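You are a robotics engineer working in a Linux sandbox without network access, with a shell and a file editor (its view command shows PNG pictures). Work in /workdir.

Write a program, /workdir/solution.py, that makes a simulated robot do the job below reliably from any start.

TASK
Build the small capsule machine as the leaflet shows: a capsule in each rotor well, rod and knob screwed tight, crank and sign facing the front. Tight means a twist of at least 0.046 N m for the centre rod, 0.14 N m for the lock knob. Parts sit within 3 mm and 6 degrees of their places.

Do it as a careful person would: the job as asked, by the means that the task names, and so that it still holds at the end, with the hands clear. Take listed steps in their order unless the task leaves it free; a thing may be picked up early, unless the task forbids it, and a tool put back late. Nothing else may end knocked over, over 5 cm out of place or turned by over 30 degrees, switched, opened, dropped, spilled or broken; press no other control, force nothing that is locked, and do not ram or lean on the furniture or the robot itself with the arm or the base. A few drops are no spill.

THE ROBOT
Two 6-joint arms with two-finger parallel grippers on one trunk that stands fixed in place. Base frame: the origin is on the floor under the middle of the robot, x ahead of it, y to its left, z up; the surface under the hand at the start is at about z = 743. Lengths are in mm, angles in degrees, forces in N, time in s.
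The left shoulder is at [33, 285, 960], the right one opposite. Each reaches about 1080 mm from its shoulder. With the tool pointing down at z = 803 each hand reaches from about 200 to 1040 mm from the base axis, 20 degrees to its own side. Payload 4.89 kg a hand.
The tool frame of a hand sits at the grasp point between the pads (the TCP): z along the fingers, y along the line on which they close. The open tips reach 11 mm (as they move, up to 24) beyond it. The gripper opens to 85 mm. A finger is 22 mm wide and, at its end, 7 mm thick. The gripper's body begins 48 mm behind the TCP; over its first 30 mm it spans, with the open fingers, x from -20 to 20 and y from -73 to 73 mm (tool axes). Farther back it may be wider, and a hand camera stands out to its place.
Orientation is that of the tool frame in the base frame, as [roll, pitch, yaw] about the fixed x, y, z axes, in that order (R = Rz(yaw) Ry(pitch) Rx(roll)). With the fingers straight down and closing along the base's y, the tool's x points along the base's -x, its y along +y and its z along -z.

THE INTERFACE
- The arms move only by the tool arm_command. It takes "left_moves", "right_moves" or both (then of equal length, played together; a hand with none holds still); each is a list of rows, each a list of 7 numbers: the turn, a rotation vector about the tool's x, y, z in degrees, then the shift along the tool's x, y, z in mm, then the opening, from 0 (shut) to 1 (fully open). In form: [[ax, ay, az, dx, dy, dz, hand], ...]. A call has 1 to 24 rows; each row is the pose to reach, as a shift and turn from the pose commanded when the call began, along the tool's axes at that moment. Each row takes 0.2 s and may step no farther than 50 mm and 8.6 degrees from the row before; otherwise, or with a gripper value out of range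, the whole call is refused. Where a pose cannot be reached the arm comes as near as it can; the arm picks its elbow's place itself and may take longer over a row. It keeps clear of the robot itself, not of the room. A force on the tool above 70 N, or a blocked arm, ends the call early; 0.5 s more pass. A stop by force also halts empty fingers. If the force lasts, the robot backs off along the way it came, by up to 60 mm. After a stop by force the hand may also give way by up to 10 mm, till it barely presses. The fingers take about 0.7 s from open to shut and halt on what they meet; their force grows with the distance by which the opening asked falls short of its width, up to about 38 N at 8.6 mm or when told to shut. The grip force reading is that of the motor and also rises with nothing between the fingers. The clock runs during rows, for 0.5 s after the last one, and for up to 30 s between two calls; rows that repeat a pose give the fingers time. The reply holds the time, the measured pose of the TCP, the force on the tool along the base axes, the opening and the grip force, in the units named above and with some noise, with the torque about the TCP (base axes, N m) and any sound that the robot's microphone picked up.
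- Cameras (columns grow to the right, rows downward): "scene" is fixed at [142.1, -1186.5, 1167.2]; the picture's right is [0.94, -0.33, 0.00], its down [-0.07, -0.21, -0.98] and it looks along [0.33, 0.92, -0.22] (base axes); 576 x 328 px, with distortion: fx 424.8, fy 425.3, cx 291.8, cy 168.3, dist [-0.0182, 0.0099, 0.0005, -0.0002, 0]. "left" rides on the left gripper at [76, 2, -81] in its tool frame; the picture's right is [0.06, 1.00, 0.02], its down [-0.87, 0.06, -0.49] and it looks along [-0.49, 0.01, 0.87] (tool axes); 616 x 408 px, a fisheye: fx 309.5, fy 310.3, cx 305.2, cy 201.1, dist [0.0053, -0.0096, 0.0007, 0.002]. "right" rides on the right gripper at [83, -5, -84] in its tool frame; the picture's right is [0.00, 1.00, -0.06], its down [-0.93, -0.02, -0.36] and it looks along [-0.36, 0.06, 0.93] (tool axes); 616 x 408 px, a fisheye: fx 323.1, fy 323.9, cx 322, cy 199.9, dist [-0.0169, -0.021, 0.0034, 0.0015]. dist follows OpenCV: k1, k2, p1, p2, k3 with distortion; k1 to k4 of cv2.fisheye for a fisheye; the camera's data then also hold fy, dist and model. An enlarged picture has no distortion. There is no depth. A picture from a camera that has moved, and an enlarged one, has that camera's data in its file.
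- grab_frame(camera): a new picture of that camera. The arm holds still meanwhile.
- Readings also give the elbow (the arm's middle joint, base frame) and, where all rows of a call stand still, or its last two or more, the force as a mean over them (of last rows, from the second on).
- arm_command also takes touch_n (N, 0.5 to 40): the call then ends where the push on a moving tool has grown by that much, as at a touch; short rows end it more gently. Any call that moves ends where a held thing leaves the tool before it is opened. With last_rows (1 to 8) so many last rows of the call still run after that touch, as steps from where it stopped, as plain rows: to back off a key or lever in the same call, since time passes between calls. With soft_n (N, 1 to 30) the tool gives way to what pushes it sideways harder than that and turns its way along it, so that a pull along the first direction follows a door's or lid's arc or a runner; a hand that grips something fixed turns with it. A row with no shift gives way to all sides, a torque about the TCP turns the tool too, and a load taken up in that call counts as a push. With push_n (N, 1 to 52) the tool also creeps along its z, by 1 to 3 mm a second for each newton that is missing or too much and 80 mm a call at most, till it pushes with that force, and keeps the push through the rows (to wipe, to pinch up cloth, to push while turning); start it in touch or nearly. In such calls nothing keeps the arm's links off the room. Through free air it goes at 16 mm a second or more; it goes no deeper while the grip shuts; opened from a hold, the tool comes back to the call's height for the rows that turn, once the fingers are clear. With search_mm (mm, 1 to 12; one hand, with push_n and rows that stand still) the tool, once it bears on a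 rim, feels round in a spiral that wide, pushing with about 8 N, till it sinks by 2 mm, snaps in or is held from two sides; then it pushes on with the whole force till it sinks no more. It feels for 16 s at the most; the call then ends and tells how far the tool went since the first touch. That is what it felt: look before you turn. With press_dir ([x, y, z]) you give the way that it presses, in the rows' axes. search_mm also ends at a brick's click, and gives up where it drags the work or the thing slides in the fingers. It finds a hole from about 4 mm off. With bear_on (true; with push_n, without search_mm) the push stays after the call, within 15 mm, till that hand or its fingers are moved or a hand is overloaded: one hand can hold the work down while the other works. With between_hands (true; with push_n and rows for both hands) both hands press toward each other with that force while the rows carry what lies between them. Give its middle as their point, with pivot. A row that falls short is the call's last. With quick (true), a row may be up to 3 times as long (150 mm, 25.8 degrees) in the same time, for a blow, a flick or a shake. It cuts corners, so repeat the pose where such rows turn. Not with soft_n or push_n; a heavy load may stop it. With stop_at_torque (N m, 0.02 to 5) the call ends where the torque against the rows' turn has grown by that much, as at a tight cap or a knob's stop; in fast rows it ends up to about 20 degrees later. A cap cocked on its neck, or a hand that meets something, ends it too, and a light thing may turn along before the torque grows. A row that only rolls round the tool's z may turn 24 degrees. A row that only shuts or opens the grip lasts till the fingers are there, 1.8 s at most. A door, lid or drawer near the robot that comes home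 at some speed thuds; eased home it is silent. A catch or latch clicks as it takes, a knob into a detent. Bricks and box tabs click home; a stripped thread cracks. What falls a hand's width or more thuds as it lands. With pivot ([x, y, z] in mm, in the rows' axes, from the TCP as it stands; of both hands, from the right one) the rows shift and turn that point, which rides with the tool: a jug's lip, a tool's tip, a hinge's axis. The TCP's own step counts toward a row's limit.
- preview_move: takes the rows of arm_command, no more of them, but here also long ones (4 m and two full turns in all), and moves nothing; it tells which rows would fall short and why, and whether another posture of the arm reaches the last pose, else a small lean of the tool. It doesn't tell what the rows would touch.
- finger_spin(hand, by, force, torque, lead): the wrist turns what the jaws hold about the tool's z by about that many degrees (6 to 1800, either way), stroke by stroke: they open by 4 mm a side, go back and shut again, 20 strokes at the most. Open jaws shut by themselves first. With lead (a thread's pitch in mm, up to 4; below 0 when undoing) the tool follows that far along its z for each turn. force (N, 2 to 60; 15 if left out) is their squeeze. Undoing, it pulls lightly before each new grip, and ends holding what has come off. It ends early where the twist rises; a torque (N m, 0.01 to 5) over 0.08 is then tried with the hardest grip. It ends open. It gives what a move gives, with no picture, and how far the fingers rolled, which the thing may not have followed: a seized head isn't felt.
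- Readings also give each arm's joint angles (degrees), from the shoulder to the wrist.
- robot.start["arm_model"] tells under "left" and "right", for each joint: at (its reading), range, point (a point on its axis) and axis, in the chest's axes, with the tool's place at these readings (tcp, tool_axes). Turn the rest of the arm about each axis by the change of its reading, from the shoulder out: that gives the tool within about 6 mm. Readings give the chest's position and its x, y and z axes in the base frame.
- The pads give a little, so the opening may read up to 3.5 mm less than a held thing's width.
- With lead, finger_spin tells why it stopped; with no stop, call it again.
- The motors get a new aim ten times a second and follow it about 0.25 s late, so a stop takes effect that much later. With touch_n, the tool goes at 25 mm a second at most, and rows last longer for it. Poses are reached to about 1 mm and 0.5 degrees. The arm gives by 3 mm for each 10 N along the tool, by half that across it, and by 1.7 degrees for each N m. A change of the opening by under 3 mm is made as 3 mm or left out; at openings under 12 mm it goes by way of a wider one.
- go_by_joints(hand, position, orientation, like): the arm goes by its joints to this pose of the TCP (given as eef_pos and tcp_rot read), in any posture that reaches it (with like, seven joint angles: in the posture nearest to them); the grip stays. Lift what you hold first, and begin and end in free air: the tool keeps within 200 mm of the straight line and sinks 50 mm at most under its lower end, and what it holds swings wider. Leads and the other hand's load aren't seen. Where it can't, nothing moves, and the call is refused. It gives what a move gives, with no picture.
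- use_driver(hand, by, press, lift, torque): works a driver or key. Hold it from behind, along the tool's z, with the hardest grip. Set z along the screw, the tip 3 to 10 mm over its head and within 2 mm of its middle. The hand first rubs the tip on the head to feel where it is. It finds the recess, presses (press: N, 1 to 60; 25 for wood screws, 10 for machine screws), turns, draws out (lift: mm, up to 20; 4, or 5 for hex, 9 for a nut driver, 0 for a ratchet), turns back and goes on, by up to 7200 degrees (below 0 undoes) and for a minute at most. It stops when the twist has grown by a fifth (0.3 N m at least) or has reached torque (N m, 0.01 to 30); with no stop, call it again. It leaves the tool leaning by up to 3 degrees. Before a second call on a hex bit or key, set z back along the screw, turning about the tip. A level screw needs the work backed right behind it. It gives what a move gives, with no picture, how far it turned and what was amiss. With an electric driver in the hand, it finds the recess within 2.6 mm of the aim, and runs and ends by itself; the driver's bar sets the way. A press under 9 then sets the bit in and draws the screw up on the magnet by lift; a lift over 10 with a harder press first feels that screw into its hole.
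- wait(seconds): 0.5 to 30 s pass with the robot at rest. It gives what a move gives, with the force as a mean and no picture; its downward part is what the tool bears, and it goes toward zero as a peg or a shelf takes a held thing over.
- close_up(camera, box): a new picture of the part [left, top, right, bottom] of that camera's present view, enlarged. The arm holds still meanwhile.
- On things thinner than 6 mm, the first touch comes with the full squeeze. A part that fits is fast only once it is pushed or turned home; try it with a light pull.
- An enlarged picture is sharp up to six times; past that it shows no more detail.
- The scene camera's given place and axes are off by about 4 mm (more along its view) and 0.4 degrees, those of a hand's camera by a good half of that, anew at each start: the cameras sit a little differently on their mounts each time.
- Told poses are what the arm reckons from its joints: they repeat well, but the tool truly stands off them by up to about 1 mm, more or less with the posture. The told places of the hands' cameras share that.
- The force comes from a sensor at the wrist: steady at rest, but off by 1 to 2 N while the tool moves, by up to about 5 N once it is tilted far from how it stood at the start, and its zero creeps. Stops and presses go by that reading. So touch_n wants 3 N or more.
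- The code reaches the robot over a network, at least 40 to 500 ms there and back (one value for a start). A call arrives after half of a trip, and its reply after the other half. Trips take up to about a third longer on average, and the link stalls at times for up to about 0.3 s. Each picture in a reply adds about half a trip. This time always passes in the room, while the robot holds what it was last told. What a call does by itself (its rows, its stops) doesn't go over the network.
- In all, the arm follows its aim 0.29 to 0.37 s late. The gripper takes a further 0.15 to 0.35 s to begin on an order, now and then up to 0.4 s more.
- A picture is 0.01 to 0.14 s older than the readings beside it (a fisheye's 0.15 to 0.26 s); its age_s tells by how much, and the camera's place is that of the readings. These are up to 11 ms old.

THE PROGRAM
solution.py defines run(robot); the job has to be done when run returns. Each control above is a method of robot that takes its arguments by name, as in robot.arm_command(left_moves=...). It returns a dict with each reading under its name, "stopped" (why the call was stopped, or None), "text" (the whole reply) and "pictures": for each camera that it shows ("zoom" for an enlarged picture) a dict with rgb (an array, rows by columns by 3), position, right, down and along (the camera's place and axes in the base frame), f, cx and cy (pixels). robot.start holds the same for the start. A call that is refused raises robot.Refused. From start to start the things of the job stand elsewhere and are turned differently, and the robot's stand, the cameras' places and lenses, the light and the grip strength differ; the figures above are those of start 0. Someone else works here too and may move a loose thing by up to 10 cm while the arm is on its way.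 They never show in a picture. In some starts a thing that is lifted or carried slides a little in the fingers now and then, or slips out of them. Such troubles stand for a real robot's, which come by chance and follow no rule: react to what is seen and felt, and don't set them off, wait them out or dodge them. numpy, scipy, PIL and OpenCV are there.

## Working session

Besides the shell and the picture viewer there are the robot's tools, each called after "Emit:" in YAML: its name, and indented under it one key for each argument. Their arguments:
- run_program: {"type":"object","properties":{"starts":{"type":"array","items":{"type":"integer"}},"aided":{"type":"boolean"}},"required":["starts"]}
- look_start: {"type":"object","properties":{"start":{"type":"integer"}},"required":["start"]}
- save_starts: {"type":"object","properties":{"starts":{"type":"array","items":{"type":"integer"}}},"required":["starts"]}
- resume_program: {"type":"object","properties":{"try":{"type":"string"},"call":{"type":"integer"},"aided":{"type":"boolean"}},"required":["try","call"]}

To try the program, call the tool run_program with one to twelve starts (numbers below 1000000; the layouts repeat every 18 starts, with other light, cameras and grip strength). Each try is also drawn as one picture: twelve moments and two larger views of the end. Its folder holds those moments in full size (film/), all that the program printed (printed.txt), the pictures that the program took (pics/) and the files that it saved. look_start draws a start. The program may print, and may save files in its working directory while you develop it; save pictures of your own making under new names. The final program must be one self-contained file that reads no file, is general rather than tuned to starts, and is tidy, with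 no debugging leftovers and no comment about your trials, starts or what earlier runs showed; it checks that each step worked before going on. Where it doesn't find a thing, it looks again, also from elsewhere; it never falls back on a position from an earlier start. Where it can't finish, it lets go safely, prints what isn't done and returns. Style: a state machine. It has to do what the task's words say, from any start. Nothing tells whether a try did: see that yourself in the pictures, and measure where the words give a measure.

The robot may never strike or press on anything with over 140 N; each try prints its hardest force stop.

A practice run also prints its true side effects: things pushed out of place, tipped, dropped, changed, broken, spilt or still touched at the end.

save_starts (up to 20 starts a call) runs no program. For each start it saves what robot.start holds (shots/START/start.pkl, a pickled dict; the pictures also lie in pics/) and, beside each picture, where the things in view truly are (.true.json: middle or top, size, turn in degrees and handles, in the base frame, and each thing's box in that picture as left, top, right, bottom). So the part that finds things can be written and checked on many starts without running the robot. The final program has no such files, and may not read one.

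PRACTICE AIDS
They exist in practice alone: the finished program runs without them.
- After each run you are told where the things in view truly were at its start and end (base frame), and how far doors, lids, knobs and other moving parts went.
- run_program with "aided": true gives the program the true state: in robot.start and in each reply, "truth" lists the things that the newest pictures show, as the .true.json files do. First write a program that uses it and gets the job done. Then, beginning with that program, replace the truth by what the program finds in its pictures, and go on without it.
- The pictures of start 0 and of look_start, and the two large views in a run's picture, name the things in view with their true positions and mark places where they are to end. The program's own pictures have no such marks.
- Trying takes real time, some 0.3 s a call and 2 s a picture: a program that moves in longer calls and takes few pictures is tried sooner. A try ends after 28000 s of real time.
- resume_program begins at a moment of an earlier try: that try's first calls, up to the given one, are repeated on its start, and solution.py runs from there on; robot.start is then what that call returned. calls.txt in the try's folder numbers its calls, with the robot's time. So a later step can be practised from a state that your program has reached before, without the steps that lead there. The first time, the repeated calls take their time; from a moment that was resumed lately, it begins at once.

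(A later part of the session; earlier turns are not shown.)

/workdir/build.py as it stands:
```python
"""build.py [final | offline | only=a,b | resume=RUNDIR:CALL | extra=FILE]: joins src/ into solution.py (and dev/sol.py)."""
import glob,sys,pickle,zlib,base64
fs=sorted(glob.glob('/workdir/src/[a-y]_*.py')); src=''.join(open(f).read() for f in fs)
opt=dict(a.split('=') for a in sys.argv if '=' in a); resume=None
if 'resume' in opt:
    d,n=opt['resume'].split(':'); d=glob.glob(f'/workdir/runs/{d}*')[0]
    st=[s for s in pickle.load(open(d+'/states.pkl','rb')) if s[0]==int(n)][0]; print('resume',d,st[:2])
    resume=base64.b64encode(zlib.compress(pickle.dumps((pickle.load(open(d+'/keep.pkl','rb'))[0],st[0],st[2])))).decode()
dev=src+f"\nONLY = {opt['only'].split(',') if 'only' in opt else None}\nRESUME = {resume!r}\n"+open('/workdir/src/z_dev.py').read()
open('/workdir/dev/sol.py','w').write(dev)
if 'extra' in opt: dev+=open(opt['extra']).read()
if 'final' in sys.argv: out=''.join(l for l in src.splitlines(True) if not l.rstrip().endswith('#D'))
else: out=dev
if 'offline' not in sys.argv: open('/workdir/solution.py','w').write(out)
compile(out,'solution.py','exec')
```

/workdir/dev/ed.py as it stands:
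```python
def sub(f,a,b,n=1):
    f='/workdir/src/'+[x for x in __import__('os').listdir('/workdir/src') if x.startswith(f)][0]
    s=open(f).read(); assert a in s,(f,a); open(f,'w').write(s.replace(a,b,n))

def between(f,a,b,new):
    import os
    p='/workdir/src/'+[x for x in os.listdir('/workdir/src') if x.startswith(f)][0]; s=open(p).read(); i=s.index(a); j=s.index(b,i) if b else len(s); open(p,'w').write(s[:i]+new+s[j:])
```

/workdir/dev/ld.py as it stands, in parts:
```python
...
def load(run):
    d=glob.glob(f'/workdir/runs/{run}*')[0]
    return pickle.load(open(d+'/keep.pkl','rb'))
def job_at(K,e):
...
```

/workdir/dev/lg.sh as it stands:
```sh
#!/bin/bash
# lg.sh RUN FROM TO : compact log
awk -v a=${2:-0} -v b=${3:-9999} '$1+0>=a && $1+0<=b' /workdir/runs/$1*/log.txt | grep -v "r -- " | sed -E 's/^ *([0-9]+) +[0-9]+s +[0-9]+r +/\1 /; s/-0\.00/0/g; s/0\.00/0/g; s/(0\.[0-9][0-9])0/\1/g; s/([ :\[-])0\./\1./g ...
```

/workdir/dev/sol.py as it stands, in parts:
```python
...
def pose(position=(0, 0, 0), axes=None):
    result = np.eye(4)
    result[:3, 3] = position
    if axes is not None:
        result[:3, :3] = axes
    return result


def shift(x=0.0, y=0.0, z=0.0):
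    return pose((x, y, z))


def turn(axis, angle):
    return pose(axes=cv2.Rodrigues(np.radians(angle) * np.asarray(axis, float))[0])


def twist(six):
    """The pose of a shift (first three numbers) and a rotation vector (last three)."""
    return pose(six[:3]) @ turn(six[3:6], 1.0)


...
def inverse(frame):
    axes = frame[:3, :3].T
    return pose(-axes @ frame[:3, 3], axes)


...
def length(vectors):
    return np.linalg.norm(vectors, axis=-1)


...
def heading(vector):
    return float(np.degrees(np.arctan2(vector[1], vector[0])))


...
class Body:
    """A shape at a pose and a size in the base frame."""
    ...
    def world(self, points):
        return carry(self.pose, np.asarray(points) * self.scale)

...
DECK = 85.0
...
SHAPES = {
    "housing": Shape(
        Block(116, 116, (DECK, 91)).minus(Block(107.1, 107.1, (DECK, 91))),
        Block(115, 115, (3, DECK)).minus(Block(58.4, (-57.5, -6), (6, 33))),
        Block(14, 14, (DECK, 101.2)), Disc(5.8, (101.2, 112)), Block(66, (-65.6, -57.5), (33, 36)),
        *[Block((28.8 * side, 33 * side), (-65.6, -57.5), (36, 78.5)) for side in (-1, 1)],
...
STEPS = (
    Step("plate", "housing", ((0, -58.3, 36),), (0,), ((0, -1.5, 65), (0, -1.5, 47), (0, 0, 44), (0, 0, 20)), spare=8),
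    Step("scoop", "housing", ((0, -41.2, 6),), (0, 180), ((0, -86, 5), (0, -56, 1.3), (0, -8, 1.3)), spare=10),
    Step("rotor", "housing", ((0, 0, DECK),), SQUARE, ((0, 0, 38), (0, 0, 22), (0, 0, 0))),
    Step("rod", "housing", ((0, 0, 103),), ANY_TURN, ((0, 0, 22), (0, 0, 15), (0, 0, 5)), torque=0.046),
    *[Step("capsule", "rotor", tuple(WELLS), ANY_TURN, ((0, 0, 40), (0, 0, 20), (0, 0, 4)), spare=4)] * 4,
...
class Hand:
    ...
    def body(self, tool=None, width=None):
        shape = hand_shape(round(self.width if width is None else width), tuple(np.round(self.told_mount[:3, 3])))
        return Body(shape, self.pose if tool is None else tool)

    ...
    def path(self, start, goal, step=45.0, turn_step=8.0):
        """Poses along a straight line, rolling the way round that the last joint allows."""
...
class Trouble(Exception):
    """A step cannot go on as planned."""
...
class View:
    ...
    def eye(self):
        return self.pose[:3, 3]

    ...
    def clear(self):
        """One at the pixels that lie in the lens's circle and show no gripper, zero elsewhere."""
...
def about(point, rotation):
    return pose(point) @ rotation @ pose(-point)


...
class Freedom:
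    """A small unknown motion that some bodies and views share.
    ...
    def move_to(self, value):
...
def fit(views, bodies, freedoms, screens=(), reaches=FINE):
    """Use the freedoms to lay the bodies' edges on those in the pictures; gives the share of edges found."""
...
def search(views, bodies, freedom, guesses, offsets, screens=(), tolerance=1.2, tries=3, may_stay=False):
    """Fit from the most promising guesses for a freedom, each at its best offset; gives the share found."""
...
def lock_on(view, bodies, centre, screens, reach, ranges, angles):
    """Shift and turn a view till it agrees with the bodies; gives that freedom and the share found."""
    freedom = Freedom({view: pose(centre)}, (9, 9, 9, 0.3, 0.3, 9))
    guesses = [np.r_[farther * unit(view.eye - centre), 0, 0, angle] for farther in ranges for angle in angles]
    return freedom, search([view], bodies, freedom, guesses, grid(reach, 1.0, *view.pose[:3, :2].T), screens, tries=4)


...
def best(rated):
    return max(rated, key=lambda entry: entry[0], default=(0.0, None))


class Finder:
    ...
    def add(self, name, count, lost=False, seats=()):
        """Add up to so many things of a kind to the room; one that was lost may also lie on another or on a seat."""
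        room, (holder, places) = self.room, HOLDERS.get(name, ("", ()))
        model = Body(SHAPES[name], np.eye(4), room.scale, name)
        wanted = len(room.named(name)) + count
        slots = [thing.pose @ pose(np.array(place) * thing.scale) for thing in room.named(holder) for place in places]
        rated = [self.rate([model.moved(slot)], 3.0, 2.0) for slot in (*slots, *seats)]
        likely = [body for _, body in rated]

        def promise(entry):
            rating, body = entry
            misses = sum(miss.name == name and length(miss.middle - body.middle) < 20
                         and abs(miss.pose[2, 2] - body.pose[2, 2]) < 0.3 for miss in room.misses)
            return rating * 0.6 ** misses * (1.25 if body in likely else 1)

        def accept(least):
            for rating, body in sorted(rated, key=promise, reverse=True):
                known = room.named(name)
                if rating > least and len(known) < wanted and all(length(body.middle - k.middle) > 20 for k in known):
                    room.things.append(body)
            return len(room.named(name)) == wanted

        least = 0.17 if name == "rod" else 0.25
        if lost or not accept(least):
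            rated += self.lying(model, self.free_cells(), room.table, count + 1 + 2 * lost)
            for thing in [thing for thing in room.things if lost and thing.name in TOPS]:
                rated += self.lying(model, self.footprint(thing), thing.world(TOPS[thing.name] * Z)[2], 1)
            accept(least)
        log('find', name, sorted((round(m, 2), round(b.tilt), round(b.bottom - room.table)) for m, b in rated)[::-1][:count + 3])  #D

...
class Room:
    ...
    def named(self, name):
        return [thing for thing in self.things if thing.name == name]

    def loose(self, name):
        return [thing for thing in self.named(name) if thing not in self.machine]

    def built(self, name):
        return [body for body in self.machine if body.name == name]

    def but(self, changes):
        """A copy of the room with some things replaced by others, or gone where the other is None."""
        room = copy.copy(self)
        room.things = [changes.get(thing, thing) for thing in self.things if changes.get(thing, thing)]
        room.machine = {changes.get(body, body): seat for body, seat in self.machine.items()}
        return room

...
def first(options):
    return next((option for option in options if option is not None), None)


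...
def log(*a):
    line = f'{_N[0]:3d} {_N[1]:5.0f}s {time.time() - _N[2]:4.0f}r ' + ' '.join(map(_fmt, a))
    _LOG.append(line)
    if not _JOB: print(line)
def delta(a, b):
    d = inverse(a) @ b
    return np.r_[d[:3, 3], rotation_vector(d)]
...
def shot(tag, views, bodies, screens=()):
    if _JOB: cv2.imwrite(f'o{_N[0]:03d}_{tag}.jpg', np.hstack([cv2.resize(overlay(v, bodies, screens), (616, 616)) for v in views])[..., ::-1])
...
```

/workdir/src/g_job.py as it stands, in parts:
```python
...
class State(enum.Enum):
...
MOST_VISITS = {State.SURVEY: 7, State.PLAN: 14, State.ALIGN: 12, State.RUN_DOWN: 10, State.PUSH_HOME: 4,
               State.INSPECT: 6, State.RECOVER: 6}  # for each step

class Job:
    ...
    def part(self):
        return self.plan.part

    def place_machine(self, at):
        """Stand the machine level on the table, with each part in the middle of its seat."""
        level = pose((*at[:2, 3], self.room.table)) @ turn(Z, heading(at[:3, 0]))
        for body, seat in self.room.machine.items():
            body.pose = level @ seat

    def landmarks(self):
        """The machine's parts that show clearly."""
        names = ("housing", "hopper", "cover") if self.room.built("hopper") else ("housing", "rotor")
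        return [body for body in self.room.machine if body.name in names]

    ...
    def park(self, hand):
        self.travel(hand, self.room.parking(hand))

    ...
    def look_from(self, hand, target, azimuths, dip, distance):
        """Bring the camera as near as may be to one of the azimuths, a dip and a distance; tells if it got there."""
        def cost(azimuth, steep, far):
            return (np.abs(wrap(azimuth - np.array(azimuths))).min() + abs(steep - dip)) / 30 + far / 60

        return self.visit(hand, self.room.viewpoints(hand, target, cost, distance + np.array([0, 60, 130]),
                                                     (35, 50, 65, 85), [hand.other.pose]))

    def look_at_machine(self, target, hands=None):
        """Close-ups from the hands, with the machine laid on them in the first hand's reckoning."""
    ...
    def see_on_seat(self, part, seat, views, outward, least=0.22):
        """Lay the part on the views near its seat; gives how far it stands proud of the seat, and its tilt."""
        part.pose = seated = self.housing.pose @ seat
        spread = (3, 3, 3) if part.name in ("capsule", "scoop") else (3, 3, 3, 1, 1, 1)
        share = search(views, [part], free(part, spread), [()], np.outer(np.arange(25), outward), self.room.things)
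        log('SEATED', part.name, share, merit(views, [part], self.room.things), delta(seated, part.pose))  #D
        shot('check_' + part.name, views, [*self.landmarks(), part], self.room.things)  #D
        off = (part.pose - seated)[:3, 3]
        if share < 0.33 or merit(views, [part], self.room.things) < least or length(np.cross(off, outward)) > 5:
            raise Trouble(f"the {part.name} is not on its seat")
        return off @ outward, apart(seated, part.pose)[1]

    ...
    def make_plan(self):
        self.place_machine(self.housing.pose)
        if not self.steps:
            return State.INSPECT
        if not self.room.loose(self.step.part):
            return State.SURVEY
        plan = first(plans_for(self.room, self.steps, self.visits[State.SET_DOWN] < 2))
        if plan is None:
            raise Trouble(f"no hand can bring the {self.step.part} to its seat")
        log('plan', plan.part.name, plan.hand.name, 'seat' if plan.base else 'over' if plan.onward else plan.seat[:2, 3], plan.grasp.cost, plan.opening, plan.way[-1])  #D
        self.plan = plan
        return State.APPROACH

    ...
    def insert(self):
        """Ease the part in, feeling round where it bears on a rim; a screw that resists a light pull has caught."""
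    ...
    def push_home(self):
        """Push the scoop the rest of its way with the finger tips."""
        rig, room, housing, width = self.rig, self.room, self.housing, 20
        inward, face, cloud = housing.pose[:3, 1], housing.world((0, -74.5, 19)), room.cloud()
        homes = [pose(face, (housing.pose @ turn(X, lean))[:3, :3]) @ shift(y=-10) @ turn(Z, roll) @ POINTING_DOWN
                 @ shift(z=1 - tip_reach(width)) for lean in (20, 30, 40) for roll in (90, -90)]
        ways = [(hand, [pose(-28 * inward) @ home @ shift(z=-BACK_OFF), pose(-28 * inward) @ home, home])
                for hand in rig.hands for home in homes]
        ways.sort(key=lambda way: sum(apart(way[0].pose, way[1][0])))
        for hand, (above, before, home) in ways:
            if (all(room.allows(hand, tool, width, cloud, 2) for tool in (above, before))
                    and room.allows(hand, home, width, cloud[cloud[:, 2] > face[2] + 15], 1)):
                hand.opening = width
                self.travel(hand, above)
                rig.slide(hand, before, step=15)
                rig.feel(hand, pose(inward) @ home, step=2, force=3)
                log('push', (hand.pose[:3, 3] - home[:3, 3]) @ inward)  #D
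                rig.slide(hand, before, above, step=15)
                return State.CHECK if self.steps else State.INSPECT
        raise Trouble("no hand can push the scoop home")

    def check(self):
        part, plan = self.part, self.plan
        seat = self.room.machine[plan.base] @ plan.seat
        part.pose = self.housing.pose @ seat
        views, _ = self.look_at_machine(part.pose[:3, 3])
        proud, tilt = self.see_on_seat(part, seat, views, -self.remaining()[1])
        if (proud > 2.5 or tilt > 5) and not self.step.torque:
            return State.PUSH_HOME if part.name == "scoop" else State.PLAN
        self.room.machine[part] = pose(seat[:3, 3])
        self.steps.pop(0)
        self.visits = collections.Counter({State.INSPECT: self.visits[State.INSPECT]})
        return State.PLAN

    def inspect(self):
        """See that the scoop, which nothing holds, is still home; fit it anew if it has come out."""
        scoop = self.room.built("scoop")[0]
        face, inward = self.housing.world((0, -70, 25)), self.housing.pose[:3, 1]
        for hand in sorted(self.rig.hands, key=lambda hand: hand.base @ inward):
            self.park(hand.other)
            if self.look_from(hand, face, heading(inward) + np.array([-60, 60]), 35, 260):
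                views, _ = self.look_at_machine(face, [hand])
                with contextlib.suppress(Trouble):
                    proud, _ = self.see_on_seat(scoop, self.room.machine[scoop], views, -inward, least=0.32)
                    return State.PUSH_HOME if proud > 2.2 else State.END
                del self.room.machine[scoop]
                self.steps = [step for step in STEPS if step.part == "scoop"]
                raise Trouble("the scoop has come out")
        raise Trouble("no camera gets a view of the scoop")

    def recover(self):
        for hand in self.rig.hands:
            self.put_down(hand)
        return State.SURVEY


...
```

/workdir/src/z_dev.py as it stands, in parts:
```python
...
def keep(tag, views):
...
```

```bash
cd /workdir && grep -E "finger_spin" runs/021_start122/log.txt | cut -c1-420; grep -E "r twist" runs/021_start122/log.txt | tail -62 | cut -c1-4,17-120 | awk 'NR%3==0'; ls runs/021_start122/film; grep -h -c "finger_spin" runs/0{18,19,21}*/log.txt | tr '\n' ' '
```

```text
126   351s  476r    > finger_spin (fingers rolled: 1050.0 strokes: 7)
127   419s  563r    > finger_spin (fingers rolled: 900.0 strokes: 6)
128   453s  608r    > finger_spin (fingers rolled: 282.0 strokes: 4 stopped: the twist at the wrist rose to the torque asked for)
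338   958s 1276r    > finger_spin (fingers rolled: 16.0 strokes: 2 stopped: the twist at the wrist rose to the torque asked for)
349  1037s 1439r    > finger_spin (fingers rolled: 621.0 strokes: 6 stopped: the twist at the wrist rose to the torque asked for)
360  1121s 1604r    > finger_spin (fingers rolled: 950.0 strokes: 6)
361  1148s 1645r    > finger_spin (fingers rolled: 53.0 strokes: 2 stopped: the twist at the wrist rose to the torque asked for)
372  1185s 1737r    > finger_spin (fingers rolled: 33.0 strokes: 2 stopped: the twist at the wrist rose to the torque asked for)
383  1249s 1880r    > finger_spin (fingers rolled: 301.0 strokes: 6 stopped: the twist at the wrist rose to the torque asked for)
443  1388s 2125r    > finger_spin (fingers rolled: 0.0 strokes: 2 stopped: the twist at the wrist rose to the torque asked for)
134  twist 0.350 [-1.60 1.20 7.50] [763.00 -41.00 913.40]
343  twist 0.000 [-0.10 -0.10 13.30] [761.70 -40.70 949.20]
346  twist 0.020 [0.40 0.30 13.00] [761.60 -40.70 949.20]
352  twist 0.000 [-2.80 -3.40 13.10] [759.50 -41.30 949.30]
355  twist 0.010 [-3.30 -4.10 13.70] [759.50 -41.00 949.40]
358  twist 0.000 [-4.10 -3.20 13.90] [759.60 -41.00 949.40]
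365  twist 0.050 [-1.90 -3.50 13.00] [756.90 -37.80 949.30]
368  twist 0.010 [-4.10 -3.30 13.20] [756.80 -37.40 949.40]
371  twist 0.030 [-3.20 -3.00 12.20] [756.70 -37.60 949.50]
377  twist 0.040 [-1.40 0.70 12.40] [756.20 -38.10 949.10]
380  twist 0.030 [-1.60 1.10 12.70] [756.20 -38.50 948.90]
387  twist 0.020 [-1.40 -0.10 12.50] [756.50 -39.70 948.80]
390  twist 0.050 [-4.60 -3.00 12.70] [755.70 -40.80 948.80]
393  twist 0.050 [-5.30 -3.10 13.00] [754.90 -40.70 949.30]
396  twist 0.080 [-6.40 -2.60 15.50] [755.10 -40.40 950.00]
399  twist 0.080 [-6.00 -0.90 13.30] [755.20 -40.00 950.40]
402  twist 0.160 [-7.30 1.30 15.90] [754.60 -38.70 950.40]
405  twist 0.100 [-0.60 7.40 14.70] [755.70 -36.40 950.60]
408  twist 0.300 [2.80 7.60 11.40] [756.70 -35.90 950.70]
448  twist 0.310 [0.10 1.30 13.60] [765.70 -29.90 948.60]
00_0s.png
01_24s.png
02_111s.png
03_139s.png
04_183s.png
05_227s.png
06_419s.png
07_535s.png
08_662s.png
09_829s.png
10_1249s.png
11_1461s.png
6 5 6 5 8 4 6 5 6 6 6 6 6 6 10 6 0 7 
```

```bash
cd /workdir && cat dev/ed.py && cat dev/ld.py && cat > /tmp/e1.py <<'EOF'
import sys; sys.path.insert(0,'/workdir/dev')
from ed import *
between('g', '''        landmarks, centre, things = self.landmarks(), self.housing.world((0, 0, DECK)), self.room.things
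''', '''        freedoms = [Freedom(dict.fromkeys(self.room.machine''', '''        landmarks, centre, things = self.landmarks(), self.housing.world((0, 0, DECK)), self.room.things
        before = self.housing.pose  #D

        def lock(view, reach=6, angles=(-1.5, 0, 1.5)):
            freedom, share = lock_on(view, landmarks, centre, things, reach, (0,), angles)
            if share < 0.5:
                freedom.move_to(np.zeros(7))
            return share, freedom

        locks = [lock(view) for view in views]
        if any(share < 0.5 for share, _ in locks):
            if best(locks)[0] < 0.5:
                locks = [lock(view, 18, range(-39, 40, 3)) for view in views]
            self.place_machine(about(centre, inverse(twist(best(locks)[1].value))) @ self.housing.pose)
            for _, freedom in locks:
                freedom.move_to(np.zeros(7))
            locks = [lock(view) for view in views]
        if best(locks)[0] < 0.5:
            shot('lost_machine', views, landmarks, things)  #D
            raise Trouble("the machine is not where it was")
''')
EOF
python3 /tmp/e1.py && sed -n '/def look_at_machine/,/return views, freedoms/p' src/g_job.py
```

```text
def sub(f,a,b,n=1):
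    f='/workdir/src/'+[x for x in __import__('os').listdir('/workdir/src') if x.startswith(f)][0]
    s=open(f).read(); assert a in s,(f,a); open(f,'w').write(s.replace(a,b,n))

def between(f,a,b,new):
    import os
    p='/workdir/src/'+[x for x in os.listdir('/workdir/src') if x.startswith(f)][0]; s=open(p).read(); i=s.index(a); j=s.index(b,i) if b else len(s); open(p,'w').write(s[:i]+new+s[j:])
"""Rebuild a Job from a run's keep.pkl."""
from sol import *
import glob
class R:
    Refused=Exception
def load(run):
    d=glob.glob(f'/workdir/runs/{run}*')[0]
    return pickle.load(open(d+'/keep.pkl','rb'))
def job_at(K,e):
    r=R(); s=K[0]
    r.start=dict(s['start']); r.start['pictures']={h:dict(p,rgb=np.zeros((408,616,3),np.uint8) if 'shape' not in p else np.zeros(p['shape'],np.uint8)) for h,p in s['pics'].items()}
    job=Job(r); job.room.table=e['table']; job.room.things=[]; job.room.machine={}
    for n,p,sc,m,ispart in e['things']:
        b=Body(SHAPES[n],p.copy(),sc,n); job.room.things.append(b)
        if n=='housing': job.housing=b
        if m: job.room.machine[b]=None
        if ispart: job.plan=Plan(b,None,None)
    job.room.machine={b:inverse(job.housing.pose)@b.pose for b in sorted(job.room.machine or [job.housing],key=lambda b:b.name!='housing')}
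    for h,m in zip(job.rig.hands,e['mounts']): h.mount_error=m
    views=[]
    for v in e['views']:
        for h,(p,w) in zip(job.rig.hands,v['hands']): h.pose=h.aim=p; h.width=h.opening=w
        views.append(View(dict(v['pic'],rgb=cv2.imdecode(v['jpg'],1)),job.rig.hands[HANDS.index(v['hand'])],job.rig.hands))
    return job,views
def state_at(run,call,name=None):
    d=glob.glob(f'/workdir/runs/{run}*')[0]; K=load(run); job,_=job_at(K,dict(table=743,things=[],mounts=[],views=[]))
    st=[s for s in pickle.load(open(d+'/states.pkl','rb')) if s[0]<=call and name in (None,s[1])][-1]; restore(job,st[2]); return job,K
    def look_at_machine(self, target, hands=None):
        """Close-ups from the hands, with the machine laid on them in the first hand's reckoning."""
        self.place_machine(self.housing.pose)
        views = [self.rig.close_up(hand, target, 90) for hand in hands or (self.plan.hand, self.watcher) if hand]
        keep(self.state.name.lower() + '_' + self.part.name, views)  #D
        landmarks, centre, things = self.landmarks(), self.housing.world((0, 0, DECK)), self.room.things
        before = self.housing.pose  #D

        def lock(view, reach=6, angles=(-1.5, 0, 1.5)):
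            freedom, share = lock_on(view, landmarks, centre, things, reach, (0,), angles)
            if share < 0.5:
                freedom.move_to(np.zeros(7))
            return share, freedom

        locks = [lock(view) for view in views]
        if any(share < 0.5 for share, _ in locks):
            if best(locks)[0] < 0.5:
                locks = [lock(view, 18, range(-39, 40, 3)) for view in views]
            self.place_machine(about(centre, inverse(twist(best(locks)[1].value))) @ self.housing.pose)
            for _, freedom in locks:
                freedom.move_to(np.zeros(7))
            locks = [lock(view) for view in views]
        if best(locks)[0] < 0.5:
            shot('lost_machine', views, landmarks, things)  #D
            raise Trouble("the machine is not where it was")
        freedoms = [Freedom(dict.fromkeys(self.room.machine, pose(centre)), (20, 20, 1, 0, 0, 30))]
        for (_, freedom), spread in zip(locks, ((), (1.2, 1.2, 1.2, 0.15, 0.15, 0.15))):
            freedom.spread = spread
            freedoms.append(freedom)
        fit(views, landmarks, freedoms, things, (1.5, 1.2, 1.0, 0.6))
        log('machine', [s for s, _ in locks], delta(before, self.housing.pose)[[0, 1, 2, 5]], freedoms[-1].value[:3])  #D
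        return views, freedoms
```

```bash
cd /workdir && cat > /tmp/e2.py <<'EOF'
import sys; sys.path.insert(0,'/workdir/dev')
from ed import *
sub('g', "length(np.cross(off, outward)) > 5:", "length(np.cross(off, outward)) > 7:")
EOF
python3 /tmp/e2.py; python3 build.py offline; cat > dev/t23.py <<'EOF'
from ld import *
import sys,sol
rng=np.random.default_rng(1); sol._JOB.clear()
sol.log=lambda *a: None
for run in sys.argv[1:]:
    K=load(run)
    for e in K[1:]:
        if not e['tag'].startswith('check'): continue
        out=[]
        for k in range(3):
            job,views=job_at(K,e); it=iter(views); job.rig.close_up=lambda *a: next(it); job.state=State.CHECK
            if k:
                p=rng.uniform(-1,1,3)*((10,10,30) if k==1 else (5,5,4))
                job.housing.pose=job.housing.pose@shift(p[0],p[1])@turn(Z,p[2])
            try:
                job.look_at_machine(np.zeros(3),[v.hand for v in views])
                if k==0: ref=job.housing.pose; out.append(delta(e['things'][[t[0] for t in e['things']].index('housing')][1],ref)[[0,1,5]])
                else: out.append(delta(ref,job.housing.pose)[[0,1,5]])
            except Trouble: out.append(f'LOST{p.round()}')
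        print(run[-3:],e['tag'],e['call'],*out,flush=True)
EOF
cd dev; export OMP_NUM_THREADS=1; (timeout 560 python3 t23.py 021_start122 > /tmp/a.txt 2>&1 & timeout 560 python3 t23.py 021_start123 > /tmp/b.txt 2>&1; wait); cat /tmp/a.txt /tmp/b.txt
```

```text
122 check_plate 69 [ 0.22 -0.25 -0.02] [-0.  0.  0.] [-0. -0.  0.]
122 check_scoop 93 [-0.02  0.49  0.18] [-0. -0.  0.] [-0. -0.  0.]
122 check_rotor 111 [-0.06 -0.29  0.02] [0. 0. 0.] [ 0. -0.  0.]
122 check_rod 138 [ 0.11 -0.63 -0.91] [-0. -0. -0.] [0. 0. 0.]
122 check_capsule 158 [ 0.17  0.32 -0.14] [-0. -0.  0.] [ 0. -0. -0.]
122 check_capsule 182 [ 0.3   0.33 -0.06] [-0. -0.  0.] [-0. -0.  0.]
122 check_capsule 201 [-0.1   0.49 -0.  ] [-0.  0.  0.] [-0. -0. -0.]
122 check_capsule 220 [0.21 0.14 0.02] [-0.  0. -0.] [-0.  0. -0.]
122 check_guard 240 [-0.05  0.54  0.02] [ 0.  0. -0.] [ 0. -0. -0.]
122 check_hopper 259 [-0.04  0.09 -0.14] [ 0. -0.  0.] [0. 0. 0.]
122 check_cover 280 [0.72 0.6  0.75] LOST[ -5. -10.   9.] [-1.14  0.06 -0.15]
122 check_knob 412 [-12.02   2.91 -30.15] [-0.03  0.21 90.06] [-0.  0.  0.]
122 check_knob 453 [-0.17 -0.06 -1.92] [-0.  0.  0.] [-0.  0. -0.]
122 check_sign 474 [-0.07 -0.28 -0.42] [-0. -0. -0.] [-0.01 -0.    0.  ]
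123 check_plate 69 [-0.19 -0.08 -0.01] [ 0. -0.  0.] [ 0.   -0.    0.01]
123 check_scoop 92 [-0.31  1.44  0.07] [-0.06 -0.1   0.02] [-0.21  0.64 -0.1 ]
123 check_rotor 110 [-0.1   0.2   0.03] [ 0. -0. -0.] [ 0. -0. -0.]
123 check_rod 138 [-0.81 -0.81  0.28] [ 0.  0. -0.] [0. 0. 0.]
123 check_capsule 157 [-0.33  0.24 -0.01] [ 9.66 -0.01 -0.01] [ 0. -0.  0.]
123 check_capsule 176 [-0.47  0.38 -0.01] [-0.  0.  0.] [ 0. -0. -0.]
123 check_capsule 195 [-0.12  0.05 -0.  ] [ 0. -0. -0.] [ 0. -0. -0.]
123 check_capsule 215 [ 0.01  0.23 -0.01] [ 0. -0. -0.] [ 0. -0.  0.]
123 check_guard 237 [-0.3   0.09  0.  ] [0. 0. 0.] [-0.  0.  0.]
123 check_hopper 258 [0.19 0.46 0.72] [0. 0. 0.] [0.   0.   0.01]
123 check_cover 305 [-0.27  1.62 -0.36] LOST[ -5. -10.   9.] [ 0.05 -0.03 -0.07]
123 check_knob 345 [ 1.12  3.46 -0.97] [-0.01 -0.   -0.  ] [-0.01 -0.    0.  ]
123 check_sign 366 [-0.05 -0.33 -0.32] [ 0. -0. -0.] [-0.  0. -0.]
```

```bash
cd /workdir && python3 - <<'EOF'
import glob,re,collections,numpy as np
D=collections.defaultdict(list)
for f in glob.glob('runs/0[12][1289]_*/log.txt'):
    if f[5:8] not in ('018','019','021'): continue
    st=None
    for l in open(f):
        m=re.search(r'-- (\w+) ?(\w*)',l)
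        if m: st=m[1]+' '+m[2]
        m=re.search(r'r machine \((.*?)\)',l)
        if m: v=list(map(float,m[1].split())); D[st].append((max(v),min(v),v[0]))
for k,v in D.items():
    v=np.array(v); print(f'{k:16s}',len(v),'best',np.percentile(v[:,0],[0,10,50]).round(2),'worst',np.percentile(v[:,1],[0,10,50]).round(2),'own',np.percentile(v[:,2],[0,10,50]).round(2))
EOF
```

```text
ALIGN plate      36 best [0.8  0.82 0.91] worst [0.73 0.75 0.81] own [0.75 0.82 0.9 ]
CHECK plate      18 best [0.78 0.84 0.93] worst [0.69 0.73 0.8 ] own [0.73 0.81 0.93]
ALIGN scoop      36 best [0.68 0.8  0.91] worst [0.59 0.66 0.79] own [0.64 0.74 0.9 ]
CHECK scoop      18 best [0.71 0.78 0.85] worst [0.7  0.73 0.79] own [0.7  0.75 0.84]
ALIGN rotor      34 best [0.84 0.87 0.94] worst [0.69 0.74 0.83] own [0.69 0.79 0.9 ]
CHECK rotor      17 best [0.89 0.89 0.95] worst [0.72 0.78 0.86] own [0.72 0.86 0.94]
ALIGN rod        34 best [0.91 0.93 0.97] worst [0.75 0.81 0.9 ] own [0.89 0.9  0.96]
CHECK rod        17 best [0.77 0.88 0.94] worst [0.35 0.82 0.87] own [0.35 0.83 0.92]
ALIGN capsule    136 best [0.81 0.89 0.97] worst [0.74 0.82 0.88] own [0.76 0.84 0.94]
CHECK capsule    68 best [0.81 0.87 0.97] worst [0.72 0.79 0.88] own [0.74 0.81 0.94]
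ALIGN guard      34 best [0.89 0.9  0.95] worst [0.78 0.8  0.89] own [0.78 0.84 0.92]
CHECK guard      17 best [0.84 0.86 0.94] worst [0.8  0.83 0.87] own [0.83 0.84 0.94]
ALIGN hopper     36 best [0.79 0.84 0.93] worst [0.71 0.77 0.85] own [0.72 0.78 0.87]
CHECK hopper     17 best [0.84 0.84 0.89] worst [0.67 0.78 0.82] own [0.78 0.79 0.86]
ALIGN cover      34 best [0.63 0.77 0.84] worst [0.53 0.62 0.75] own [0.58 0.73 0.81]
CHECK cover      17 best [0.75 0.79 0.87] worst [0.58 0.6  0.72] own [0.7  0.73 0.84]
ALIGN knob       36 best [0.7  0.79 0.86] worst [0.67 0.7  0.78] own [0.68 0.72 0.83]
CHECK knob       18 best [0.71 0.74 0.81] worst [0.33 0.34 0.72] own [0.33 0.58 0.75]
ALIGN sign       34 best [0.76 0.78 0.85] worst [0.63 0.72 0.77] own [0.71 0.74 0.81]
CHECK sign       17 best [0.76 0.77 0.85] worst [0.62 0.67 0.75] own [0.74 0.75 0.83]
INSPECT          17 best [0.7  0.78 0.84] worst [0.7  0.78 0.84] own [0.7  0.78 0.84]
```

```bash
cd /workdir && cat > /tmp/e3.py <<'EOF'
import sys; sys.path.insert(0,'/workdir/dev')
from ed import *
between('g', '''        def lock(view, reach=6''', '''        fit(views, landmarks, freedoms, things, (1.5, 1.2''', '''        def lock(view, reach=6, angles=(-1.5, 0, 1.5)):
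            """The share of the machine's edges that a view finds, and how the view has to move for that."""
            freedom, share = lock_on(view, landmarks, centre, things, reach, (0,), angles)
            motion = freedom.value * (share >= 0.5)
            freedom.move_to(np.zeros(7))
            return share, motion

        locks = [lock(view) for view in views]
        if any(share < 0.7 for share, _ in locks):
            if best(locks)[0] < 0.75:
                locks += [lock(view, 18, range(-39, 40, 3)) for view in views]
            self.place_machine(about(centre, inverse(twist(best(locks)[1]))) @ self.housing.pose)
            locks = [lock(view) for view in views]
        if best(locks)[0] < 0.5:
            shot('lost_machine', views, landmarks, things)  #D
            raise Trouble("the machine is not where it was")
        freedoms = [Freedom(dict.fromkeys(self.room.machine, pose(centre)), (20, 20, 1, 0, 0, 30))]
        for view, (_, motion), spread in zip(views, locks, ((), (1.2, 1.2, 1.2, 0.15, 0.15, 0.15))):
            freedoms.append(Freedom({view: pose(centre)}, spread))
            freedoms[-1].move_to(motion)
''')
EOF
python3 /tmp/e3.py; python3 build.py offline; sed -i "s/sol.log=lambda \*a: None/L=[]; sol.log=lambda *a: L.append(a)/; s/else: out.append(delta(ref,job.housing.pose)\[\[0,1,5\]\])/else: out.append(delta(ref,job.housing.pose)[[0,1,5]]); out.append(np.array(L[-1][1]))/" dev/t23.py; cd dev; export OMP_NUM_THREADS=1; (timeout 560 python3 t23.py 021_start122 > /tmp/a.txt 2>&1 & timeout 560 python3 t23.py 021_start123 > /tmp/b.txt 2>&1; wait); cat /tmp/a.txt /tmp/b.txt | sed 's/-0\. /0 /g; s/0\. /0 /g; s/  */ /g'
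```

```text
122 check_plate 69 [ 0.22 -0.25 -0.02] [0 0 0.] [0.94 0.76] [0 0 0.] [0.86 0.75]
122 check_scoop 93 [-0.02 0.49 0.18] [0 0 0.] [0.98 0.78] [0 0 0.] [0.89 0.71]
122 check_rotor 111 [-0.06 -0.29 0.02] [0 0 0.] [0.79 0.91] [ 0 0 0.] [0.71 0.83]
122 check_rod 138 [ 0.11 -0.63 -0.91] [0 0 -0.] [0.92 0.98] [0 0 0.] [0.84 0.89]
122 check_capsule 158 [ 0.17 0.32 -0.14] [0 0 0.] [0.83 0.98] [ 0 0 -0.] [0.83 0.88]
122 check_capsule 182 [ 0.3 0.33 -0.06] [0 0 0.] [0.84 0.96] [0 0 0.] [0.76 0.87]
122 check_capsule 201 [-0.1 0.49 0 ] [0 0 0.] [0.83 0.84] [0 0 -0.] [0.82 0.84]
122 check_capsule 220 [0.21 0.14 0.02] [0 0 -0.] [0.8 0.92] [0 0 -0.] [0.8 0.91]
122 check_guard 240 [-0.05 0.54 0.02] [ 0 0 -0.] [0.87 0.91] [ 0 0 -0.] [0.79 0.82]
122 check_hopper 259 [-0.04 0.09 -0.14] [ 0 0 0.] [0.81 0.77] [0 0 0.] [0.74 0.77]
122 check_cover 280 [0.72 0.51 0.76] LOST[ -5. -10 9.] [-1.14 0.19 -0.11] [0.86 0.56]
122 check_knob 412 [-12.02 2.91 -30.15] [-0.03 0.21 90.06] [0.59 0.5 ] [0 0 0.] [0.71 0.62]
122 check_knob 453 [-0.17 -0.06 -1.92] [0 0 0.] [0.64 0.74] [0 0 -0.] [0.64 0.74]
122 check_sign 474 [-0.07 -0.28 -0.42] [0 0 -0.] [0.67 0.76] [ 0 0 -0.] [0.67 0.76]
123 check_plate 69 [-0.19 -0.08 -0.01] [ 0 0 0.] [0.91 0.84] [ 0 0 0.01] [0.85 0.83]
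123 check_scoop 92 [-0.31 1.44 0.07] [-0.06 -0.1 0.02] [0.78 0.9 ] [-0.07 -0.14 0.01] [0.79 0.9 ]
123 check_rotor 110 [-0.1 0.2 0.03] [ 0 0 -0.] [0.88 0.97] [ 0 0 -0.] [0.87 0.88]
123 check_rod 138 [-0.81 -0.81 0.28] [ 0 0 -0.] [0.9 1.02] [0 0 0.] [0.9 0.93]
123 check_capsule 157 [-0.33 0.24 -0.01] [0 0 -0.] [0.89 1.03] [ 0 0 0.] [0.88 0.93]
123 check_capsule 176 [-0.47 0.38 -0.01] [0 0 0.] [0.95 0.94] [ 0 0 -0.] [0.94 0.94]
123 check_capsule 195 [-0.12 0.05 0 ] [ 0 0 -0.] [0.91 0.97] [ 0 0 -0.] [0.9 0.86]
123 check_capsule 215 [ 0.01 0.23 -0.01] [ 0 0 -0.] [0.94 1.01] [ 0 0 0.] [1.04 0.92]
123 check_guard 237 [-0.3 0.09 0 ] [0 0 0.] [0.88 0.96] [0 0 0.] [0.88 0.87]
123 check_hopper 258 [0.19 0.46 0.72] [0 0 0.] [0.87 0.93] [0 0 0.01] [0.79 0.86]
123 check_cover 305 [-0.07 1.41 -0.56] LOST[ -5. -10 9.] [ 0.02 -0.02 -0.01] [0.85 0.59]
123 check_knob 345 [ 1.12 3.46 -0.97] [-0.01 0 0 ] [0.74 0.72] [-0.01 0 0 ] [0.74 0.73]
123 check_sign 366 [-0.05 -0.33 -0.32] [ 0 0 -0.] [0.8 0.71] [0 0 -0.] [0.76 0.71]
```

```bash
cd /workdir && cat > /tmp/e4.py <<'EOF'
import sys; sys.path.insert(0,'/workdir/dev')
from ed import *
between('g', '''    def inspect(self):''', '''    def recover(self):''', '''    def inspect(self):
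        """Look into the scoop's bay from the side: nothing holds the scoop there, and from above it does not show."""
        room, step = self.room, first(step for step in STEPS if step.part == "scoop")
        room.forget("scoop")
        self.steps = [step] + [other for other in self.steps if other is not step]
        scoop, seat = room.model("scoop"), pose(np.array(step.seats[0]) * room.scale)
        face, inward = self.housing.world((0, -70, 25)), self.housing.pose[:3, 1]
        for hand in sorted(self.rig.hands, key=lambda hand: hand.base @ inward):
            self.park(hand.other)
            if self.look_from(hand, face, heading(inward) + np.array([-60, 60]), 35, 260):
                views, _ = self.look_at_machine(face, [hand])
                proud, _ = self.see_on_seat(scoop, seat, views, -inward, least=0.32)
                room.things.append(scoop)
                self.tick_off(scoop, seat)
                return State.PUSH_HOME if proud > 2.2 else State.PLAN if self.steps else State.END
        raise Trouble("no camera gets a view of the scoop")

''')
sub('g','''        self.room.machine[part] = pose(seat[:3, 3])
        self.steps.pop(0)
        self.visits = collections.Counter({State.INSPECT: self.visits[State.INSPECT]})
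        return State.PLAN
''','''        self.tick_off(part, seat)
        return State.PLAN
''')
sub('g','''    def place_machine(self, at):''','''    def tick_off(self, part, seat):
        """The step is done: from now on its part belongs to the machine."""
        self.room.machine[part] = pose(seat[:3, 3])
        self.steps.pop(0)
        self.visits = collections.Counter({State.INSPECT: self.visits[State.INSPECT]})

    def place_machine(self, at):''')
sub('g','''                return State.CHECK if self.steps else State.INSPECT''','''                return State.INSPECT if room.built("scoop") else State.CHECK''')
sub('g','''        if not self.room.loose(self.step.part):
            return State.SURVEY''','''        if not self.room.loose(self.step.part):
            return State.INSPECT if self.step.part == "scoop" else State.SURVEY''')
sub('g',"State.INSPECT: 6, State.RECOVER","State.INSPECT: 9, State.RECOVER")
sub('g',"keep(self.state.name.lower() + '_' + self.part.name, views)","keep(self.state.name.lower() + '_' + self.step.part, views)")
sub('f','''    def but(self, changes):''','''    def model(self, name):
        return Body(SHAPES[name], np.eye(4), self.scale, name)

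    def forget(self, name):
        self.things = [thing for thing in self.things if thing.name != name]
        self.machine = {body: seat for body, seat in self.machine.items() if body.name != name}

    def but(self, changes):''')
sub('e','''        model = Body(SHAPES[name], np.eye(4), room.scale, name)
        wanted = len(room.named(name)) + count
''','''        model, wanted = room.model(name), len(room.named(name)) + count
''')
EOF
python3 /tmp/e4.py; python3 build.py resume=021_start124:113 ; grep -n "ONLY" src/z_dev.py; python3 - <<'EOF'
import pickle
print([s[:2] for s in pickle.load(open('/workdir/runs/021_start124/states.pkl','rb')) if s[0]==113])
EOF
python3 build.py resume=021_start124:113 only=scoop,rotor
```

```text
resume /workdir/runs/021_start124 (113, 'INVENTORY')
93:    if ONLY is not None: job.steps = [s for s in job.steps if s.part in ONLY]
[(113, 'INVENTORY'), (113, 'PLAN'), (113, 'SURVEY')]
resume /workdir/runs/021_start124 (113, 'INVENTORY')
```

```bash
cd /workdir && python3 build.py resume=021_start124:81 only=scoop,rotor
```

```text
resume /workdir/runs/021_start124 (81, 'RECOVER')
```

Emit:
resume_program:
  try: "021_start124"
  call: 81
  aided: true

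```text
start 124: the program ran to its end; ended at 339 s after 58 calls; force stops 0; side effects: none; picture: runs/022_start124/film.png
truly, at the start (base frame, mm): machine housing middle [437.0, -161.0, 800.0], turned -148.0 degrees; prize scoop middle [605.0, -139.0, 757.0], turned -43.0 degrees; coin plate middle [426.0, -283.0, 755.0], turned -14.0 degrees; capsule rotor middle [461.0, 56.0, 760.0], turned -149.0 degrees; mini capsule middle [633.0, 174.0, 767.0], turned 155.0 degrees; mini capsule middle [635.0, 137.0, 767.0], turned -135.0 degrees; mini capsule middle [637.0, 101.0, 767.0], turned -3.0 degrees; mini capsule middle [639.0, 65.0, 767.0], turned -19.0 degrees; rotor guard middle [397.0, 232.0, 756.0], turned 13.0 degrees; capsule hopper middle [595.0, -321.0, 786.0], turned 29.0 degrees; hopper cover middle [635.0, -557.0, 756.0], turned 68.0 degrees; header sign middle [385.0, -451.0, 774.0], turned 62.0 degrees; centre rod middle [641.0, 29.0, 794.0], turned 59.0 degrees; lock knob middle [504.0, 187.0, 756.0], turned -117.0 degrees; capsule holder middle [637.0, 107.0, 754.0], turned -87.0 degrees; slotted holder middle [403.0, -416.0, 754.0], turned -118.0 degrees
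truly, at the end (base frame, mm): machine housing middle [440.0, -164.0, 800.0], turned -151.0 degrees; prize scoop middle [421.0, -131.0, 762.0], turned -148.0 degrees; coin plate middle [409.0, -110.0, 805.0], turned -151.0 degrees; capsule rotor middle [442.0, -167.0, 841.0], turned -150.0 degrees; mini capsule middle [633.0, 174.0, 767.0], turned 155.0 degrees; mini capsule middle [635.0, 137.0, 767.0], turned -135.0 degrees; mini capsule middle [637.0, 101.0, 767.0], turned -3.0 degrees; mini capsule middle [639.0, 65.0, 767.0], turned -19.0 degrees; rotor guard middle [397.0, 232.0, 756.0], turned 13.0 degrees; capsule hopper middle [595.0, -321.0, 786.0], turned 29.0 degrees; hopper cover middle [635.0, -557.0, 756.0], turned 68.0 degrees; header sign middle [385.0, -451.0, 774.0], turned 62.0 degrees; centre rod middle [641.0, 29.0, 794.0], turned 59.0 degrees; lock knob middle [504.0, 187.0, 756.0], turned -117.0 degrees; slotted holder middle [403.0, -416.0, 754.0], turned -118.0 degrees
Not seen: scoop
Not seen: scoop
The machine is built.
```

```bash
cd /workdir && dev/lg.sh 022 113 120 | grep -E "machine|SEATED"; ls runs/022_start124/ runs/022_start124/pics | grep -v -E "png|jpg" | head -12; ls runs/022_start124/pics | grep true | tail -3; ls runs/021_start123/pics | grep true | tail -3; python3 - <<'EOF'
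import pickle
K=pickle.load(open('/workdir/runs/022_start124/keep.pkl','rb'))
for e in K[1:]:
    if e['tag'].startswith('inspect'):
        for t in e['truth']:
            if t['name'] in ('prize scoop','machine housing'): print(t)
EOF
cat start0/pics/000_scene.json | head -c 600; ls start0/pics
```

```text
116 machine (0.746) [-3.04 -.02 .70 .63] [0 0 0]
116 SEATED scoop .536 .528 [2.43 -1.40 -1.43 0 0 0]
runs/022_start124/:
calls.txt
film
keep.pkl
log.txt
pics
printed.txt
solution.py
states.pkl

runs/022_start124/pics:
101_zoom.json
{'name': 'machine housing', 'centre': [440.0, -164.0, 800.0], 'size': [110.0, 118.0, 107.0], 'yaw': -151.0, 'tilt': 0, 'foot_top_z': [746.0, 853.0]}
{'name': 'prize scoop', 'centre': [421.0, -131.0, 762.0], 'size': [53.0, 65.0, 23.0], 'yaw': -148.0, 'tilt': 0, 'foot_top_z': [751.0, 774.0]}
{'name': 'machine housing', 'centre': [440.0, -164.0, 800.0], 'size': [110.0, 118.0, 107.0], 'yaw': -151.0, 'tilt': 0, 'foot_top_z': [746.0, 853.0]}
{'name': 'prize scoop', 'centre': [421.0, -131.0, 762.0], 'size': [53.0, 65.0, 23.0], 'yaw': -148.0, 'tilt': 0, 'foot_top_z': [751.0, 774.0]}
{"position": [142.1, -1186.5, 1167.2], "right": [0.9427, -0.3336, 0.0], "down": [-0.0732, -0.2068, -0.9756], "along": [0.3255, 0.9198, -0.2194], "f": 424.8, "cx": 291.8, "cy": 168.3, "fy": 425.3, "dist": [-0.0182, 0.0099, 0.0005, -0.0002, 0], "model": "radial", "age_s": 0.116}000_left.json
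000_left.png
000_right.json
000_right.png
000_scene.json
000_scene.png
```

View /workdir/start0/pics/000_right.png

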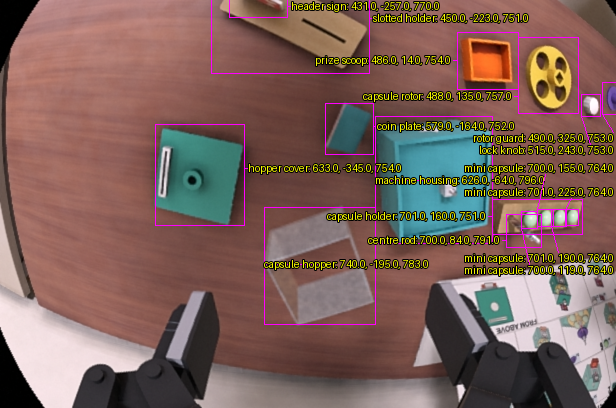

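```bash
cd /workdir && python3 - <<'EOF'
import pickle,glob,numpy as np
for f in sorted(glob.glob('runs/*/keep.pkl')):
    try: K=pickle.load(open(f,'rb'))
    except Exception as e: continue
    R=[]
    for e in K[1:]:
        T={t['name']:t for t in (e.get('truth') or [])} if isinstance(e,dict) else {}
        if 'prize scoop' in T and 'machine housing' in T:
            h,s=T['machine housing'],T['prize scoop']; sc=sum(h['size'])/(115+123+112)
            a=np.radians(h['yaw']); d=np.array(s['centre'])-h['centre']
            y=(-np.sin(a)*d[0]+np.cos(a)*d[1])-3.8*sc; x=np.cos(a)*d[0]+np.sin(a)*d[1]
            if abs(y)<60 and abs(x)<10: R.append((round(x,1),round(y/sc,1),s['yaw']-h['yaw'],round(sc,3),s['foot_top_z'][0]-h['foot_top_z'][0]))
    if R: print(f[5:-9],len(R),np.median(R,0))
EOF
```

```text
008_start12 24 [  0.    -42.2   180.      0.991   5.   ]
009_start12 45 [  0.7   -42.3   181.      0.991   5.   ]
009_start7 50 [-1.00e-01 -4.39e+01  1.80e+02  9.34e-01  5.00e+00]
016_start0 2 [  1.3   -41.7   180.      0.931   5.   ]
022_start124 8 [  0.6   -43.6     3.      0.957   5.   ]
```

```bash
cd /workdir && cat src/a_geom.py | head -120; python3 build.py final; python3 -m pyflakes solution.py 2>&1 | head; awk 'length>120{print FILENAME": "FNR": "length}' solution.py; wc -l solution.py
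```

```text
import collections
import contextlib
import copy
import enum
import functools
import itertools
from dataclasses import dataclass, field, replace

import cv2
import numpy as np
from scipy.spatial import KDTree
from scipy.spatial.transform import Rotation

HANDS = ("left", "right")
X, Y, Z = np.eye(3)


# ---------------------------------------------------------------- poses (4 x 4, mm, degrees)

def pose(position=(0, 0, 0), axes=None):
    result = np.eye(4)
    result[:3, 3] = position
    if axes is not None:
        result[:3, :3] = axes
    return result


def shift(x=0.0, y=0.0, z=0.0):
    return pose((x, y, z))


def turn(axis, angle):
    return pose(axes=cv2.Rodrigues(np.radians(angle) * np.asarray(axis, float))[0])


def twist(six):
    """The pose of a shift (first three numbers) and a rotation vector (last three)."""
    return pose(six[:3]) @ turn(six[3:6], 1.0)


def rotation_vector(frame):
    return Rotation.from_matrix(frame[:3, :3]).as_rotvec(degrees=True)


def inverse(frame):
    axes = frame[:3, :3].T
    return pose(-axes @ frame[:3, 3], axes)


def carry(frame, points):
    return np.asarray(points, float) @ frame[:3, :3].T + frame[:3, 3]


def length(vectors):
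    return np.linalg.norm(vectors, axis=-1)


def unit(vectors):
    return vectors / np.maximum(length(vectors), 1e-9)[..., None]


def heading(vector):
    return float(np.degrees(np.arctan2(vector[1], vector[0])))


def wrap(angle):
    return (angle + 180.0) % 360.0 - 180.0


def apart(a, b):
    """The distance and the angle between two poses."""
    step = inverse(a) @ b
    return float(length(step[:3, 3])), float(length(rotation_vector(step)))


def blend(a, b, share):
    step = inverse(a) @ b
    return a @ twist(share * np.r_[step[:3, 3], rotation_vector(step)])


# ---------------------------------------------------------------- solids

EDGE_STEP = 2.0


def line_samples(a, b):
    count = max(2, int(length(b - a) / EDGE_STEP + 0.37))
    share = (np.arange(count)[:, None] + 0.75) / (count + 0.5)
    return a + share * (b - a), np.tile(unit(b - a), (count, 1))


def ring(count, first=X, second=Y):
    angles = np.linspace(0, 2 * np.pi, count, endpoint=False)
    return np.outer(np.cos(angles), first) + np.outer(np.sin(angles), second)


def slab_span(origin, direction, low, high):
    direction = np.where(np.abs(direction) < 1e-9, 1e-9, direction)
    a, b = (low - origin) / direction, (high - origin) / direction
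    return np.minimum(a, b), np.maximum(a, b)


def round_span(origin, direction, radius):
    a = np.maximum((direction ** 2).sum(-1), 1e-12)
    b = (origin * direction).sum(-1)
    gap = b * b - a * ((origin ** 2).sum(-1) - radius ** 2)
    root = np.sqrt(np.maximum(gap, 0))
    return np.where(gap > 0, (-b - root) / a, np.inf), np.where(gap > 0, (-b + root) / a, -np.inf)


class Solid:
    """A convex solid with convex holes. Its creases are rows of point, tangent and a face normal."""

    holes = ()

    def minus(self, *holes):
        self.holes = holes
        return self

    def creases(self):
python3.13: No module named pyflakes
solution.py: 1536: 121
solution.py: 1563: 123
2168 solution.py
```

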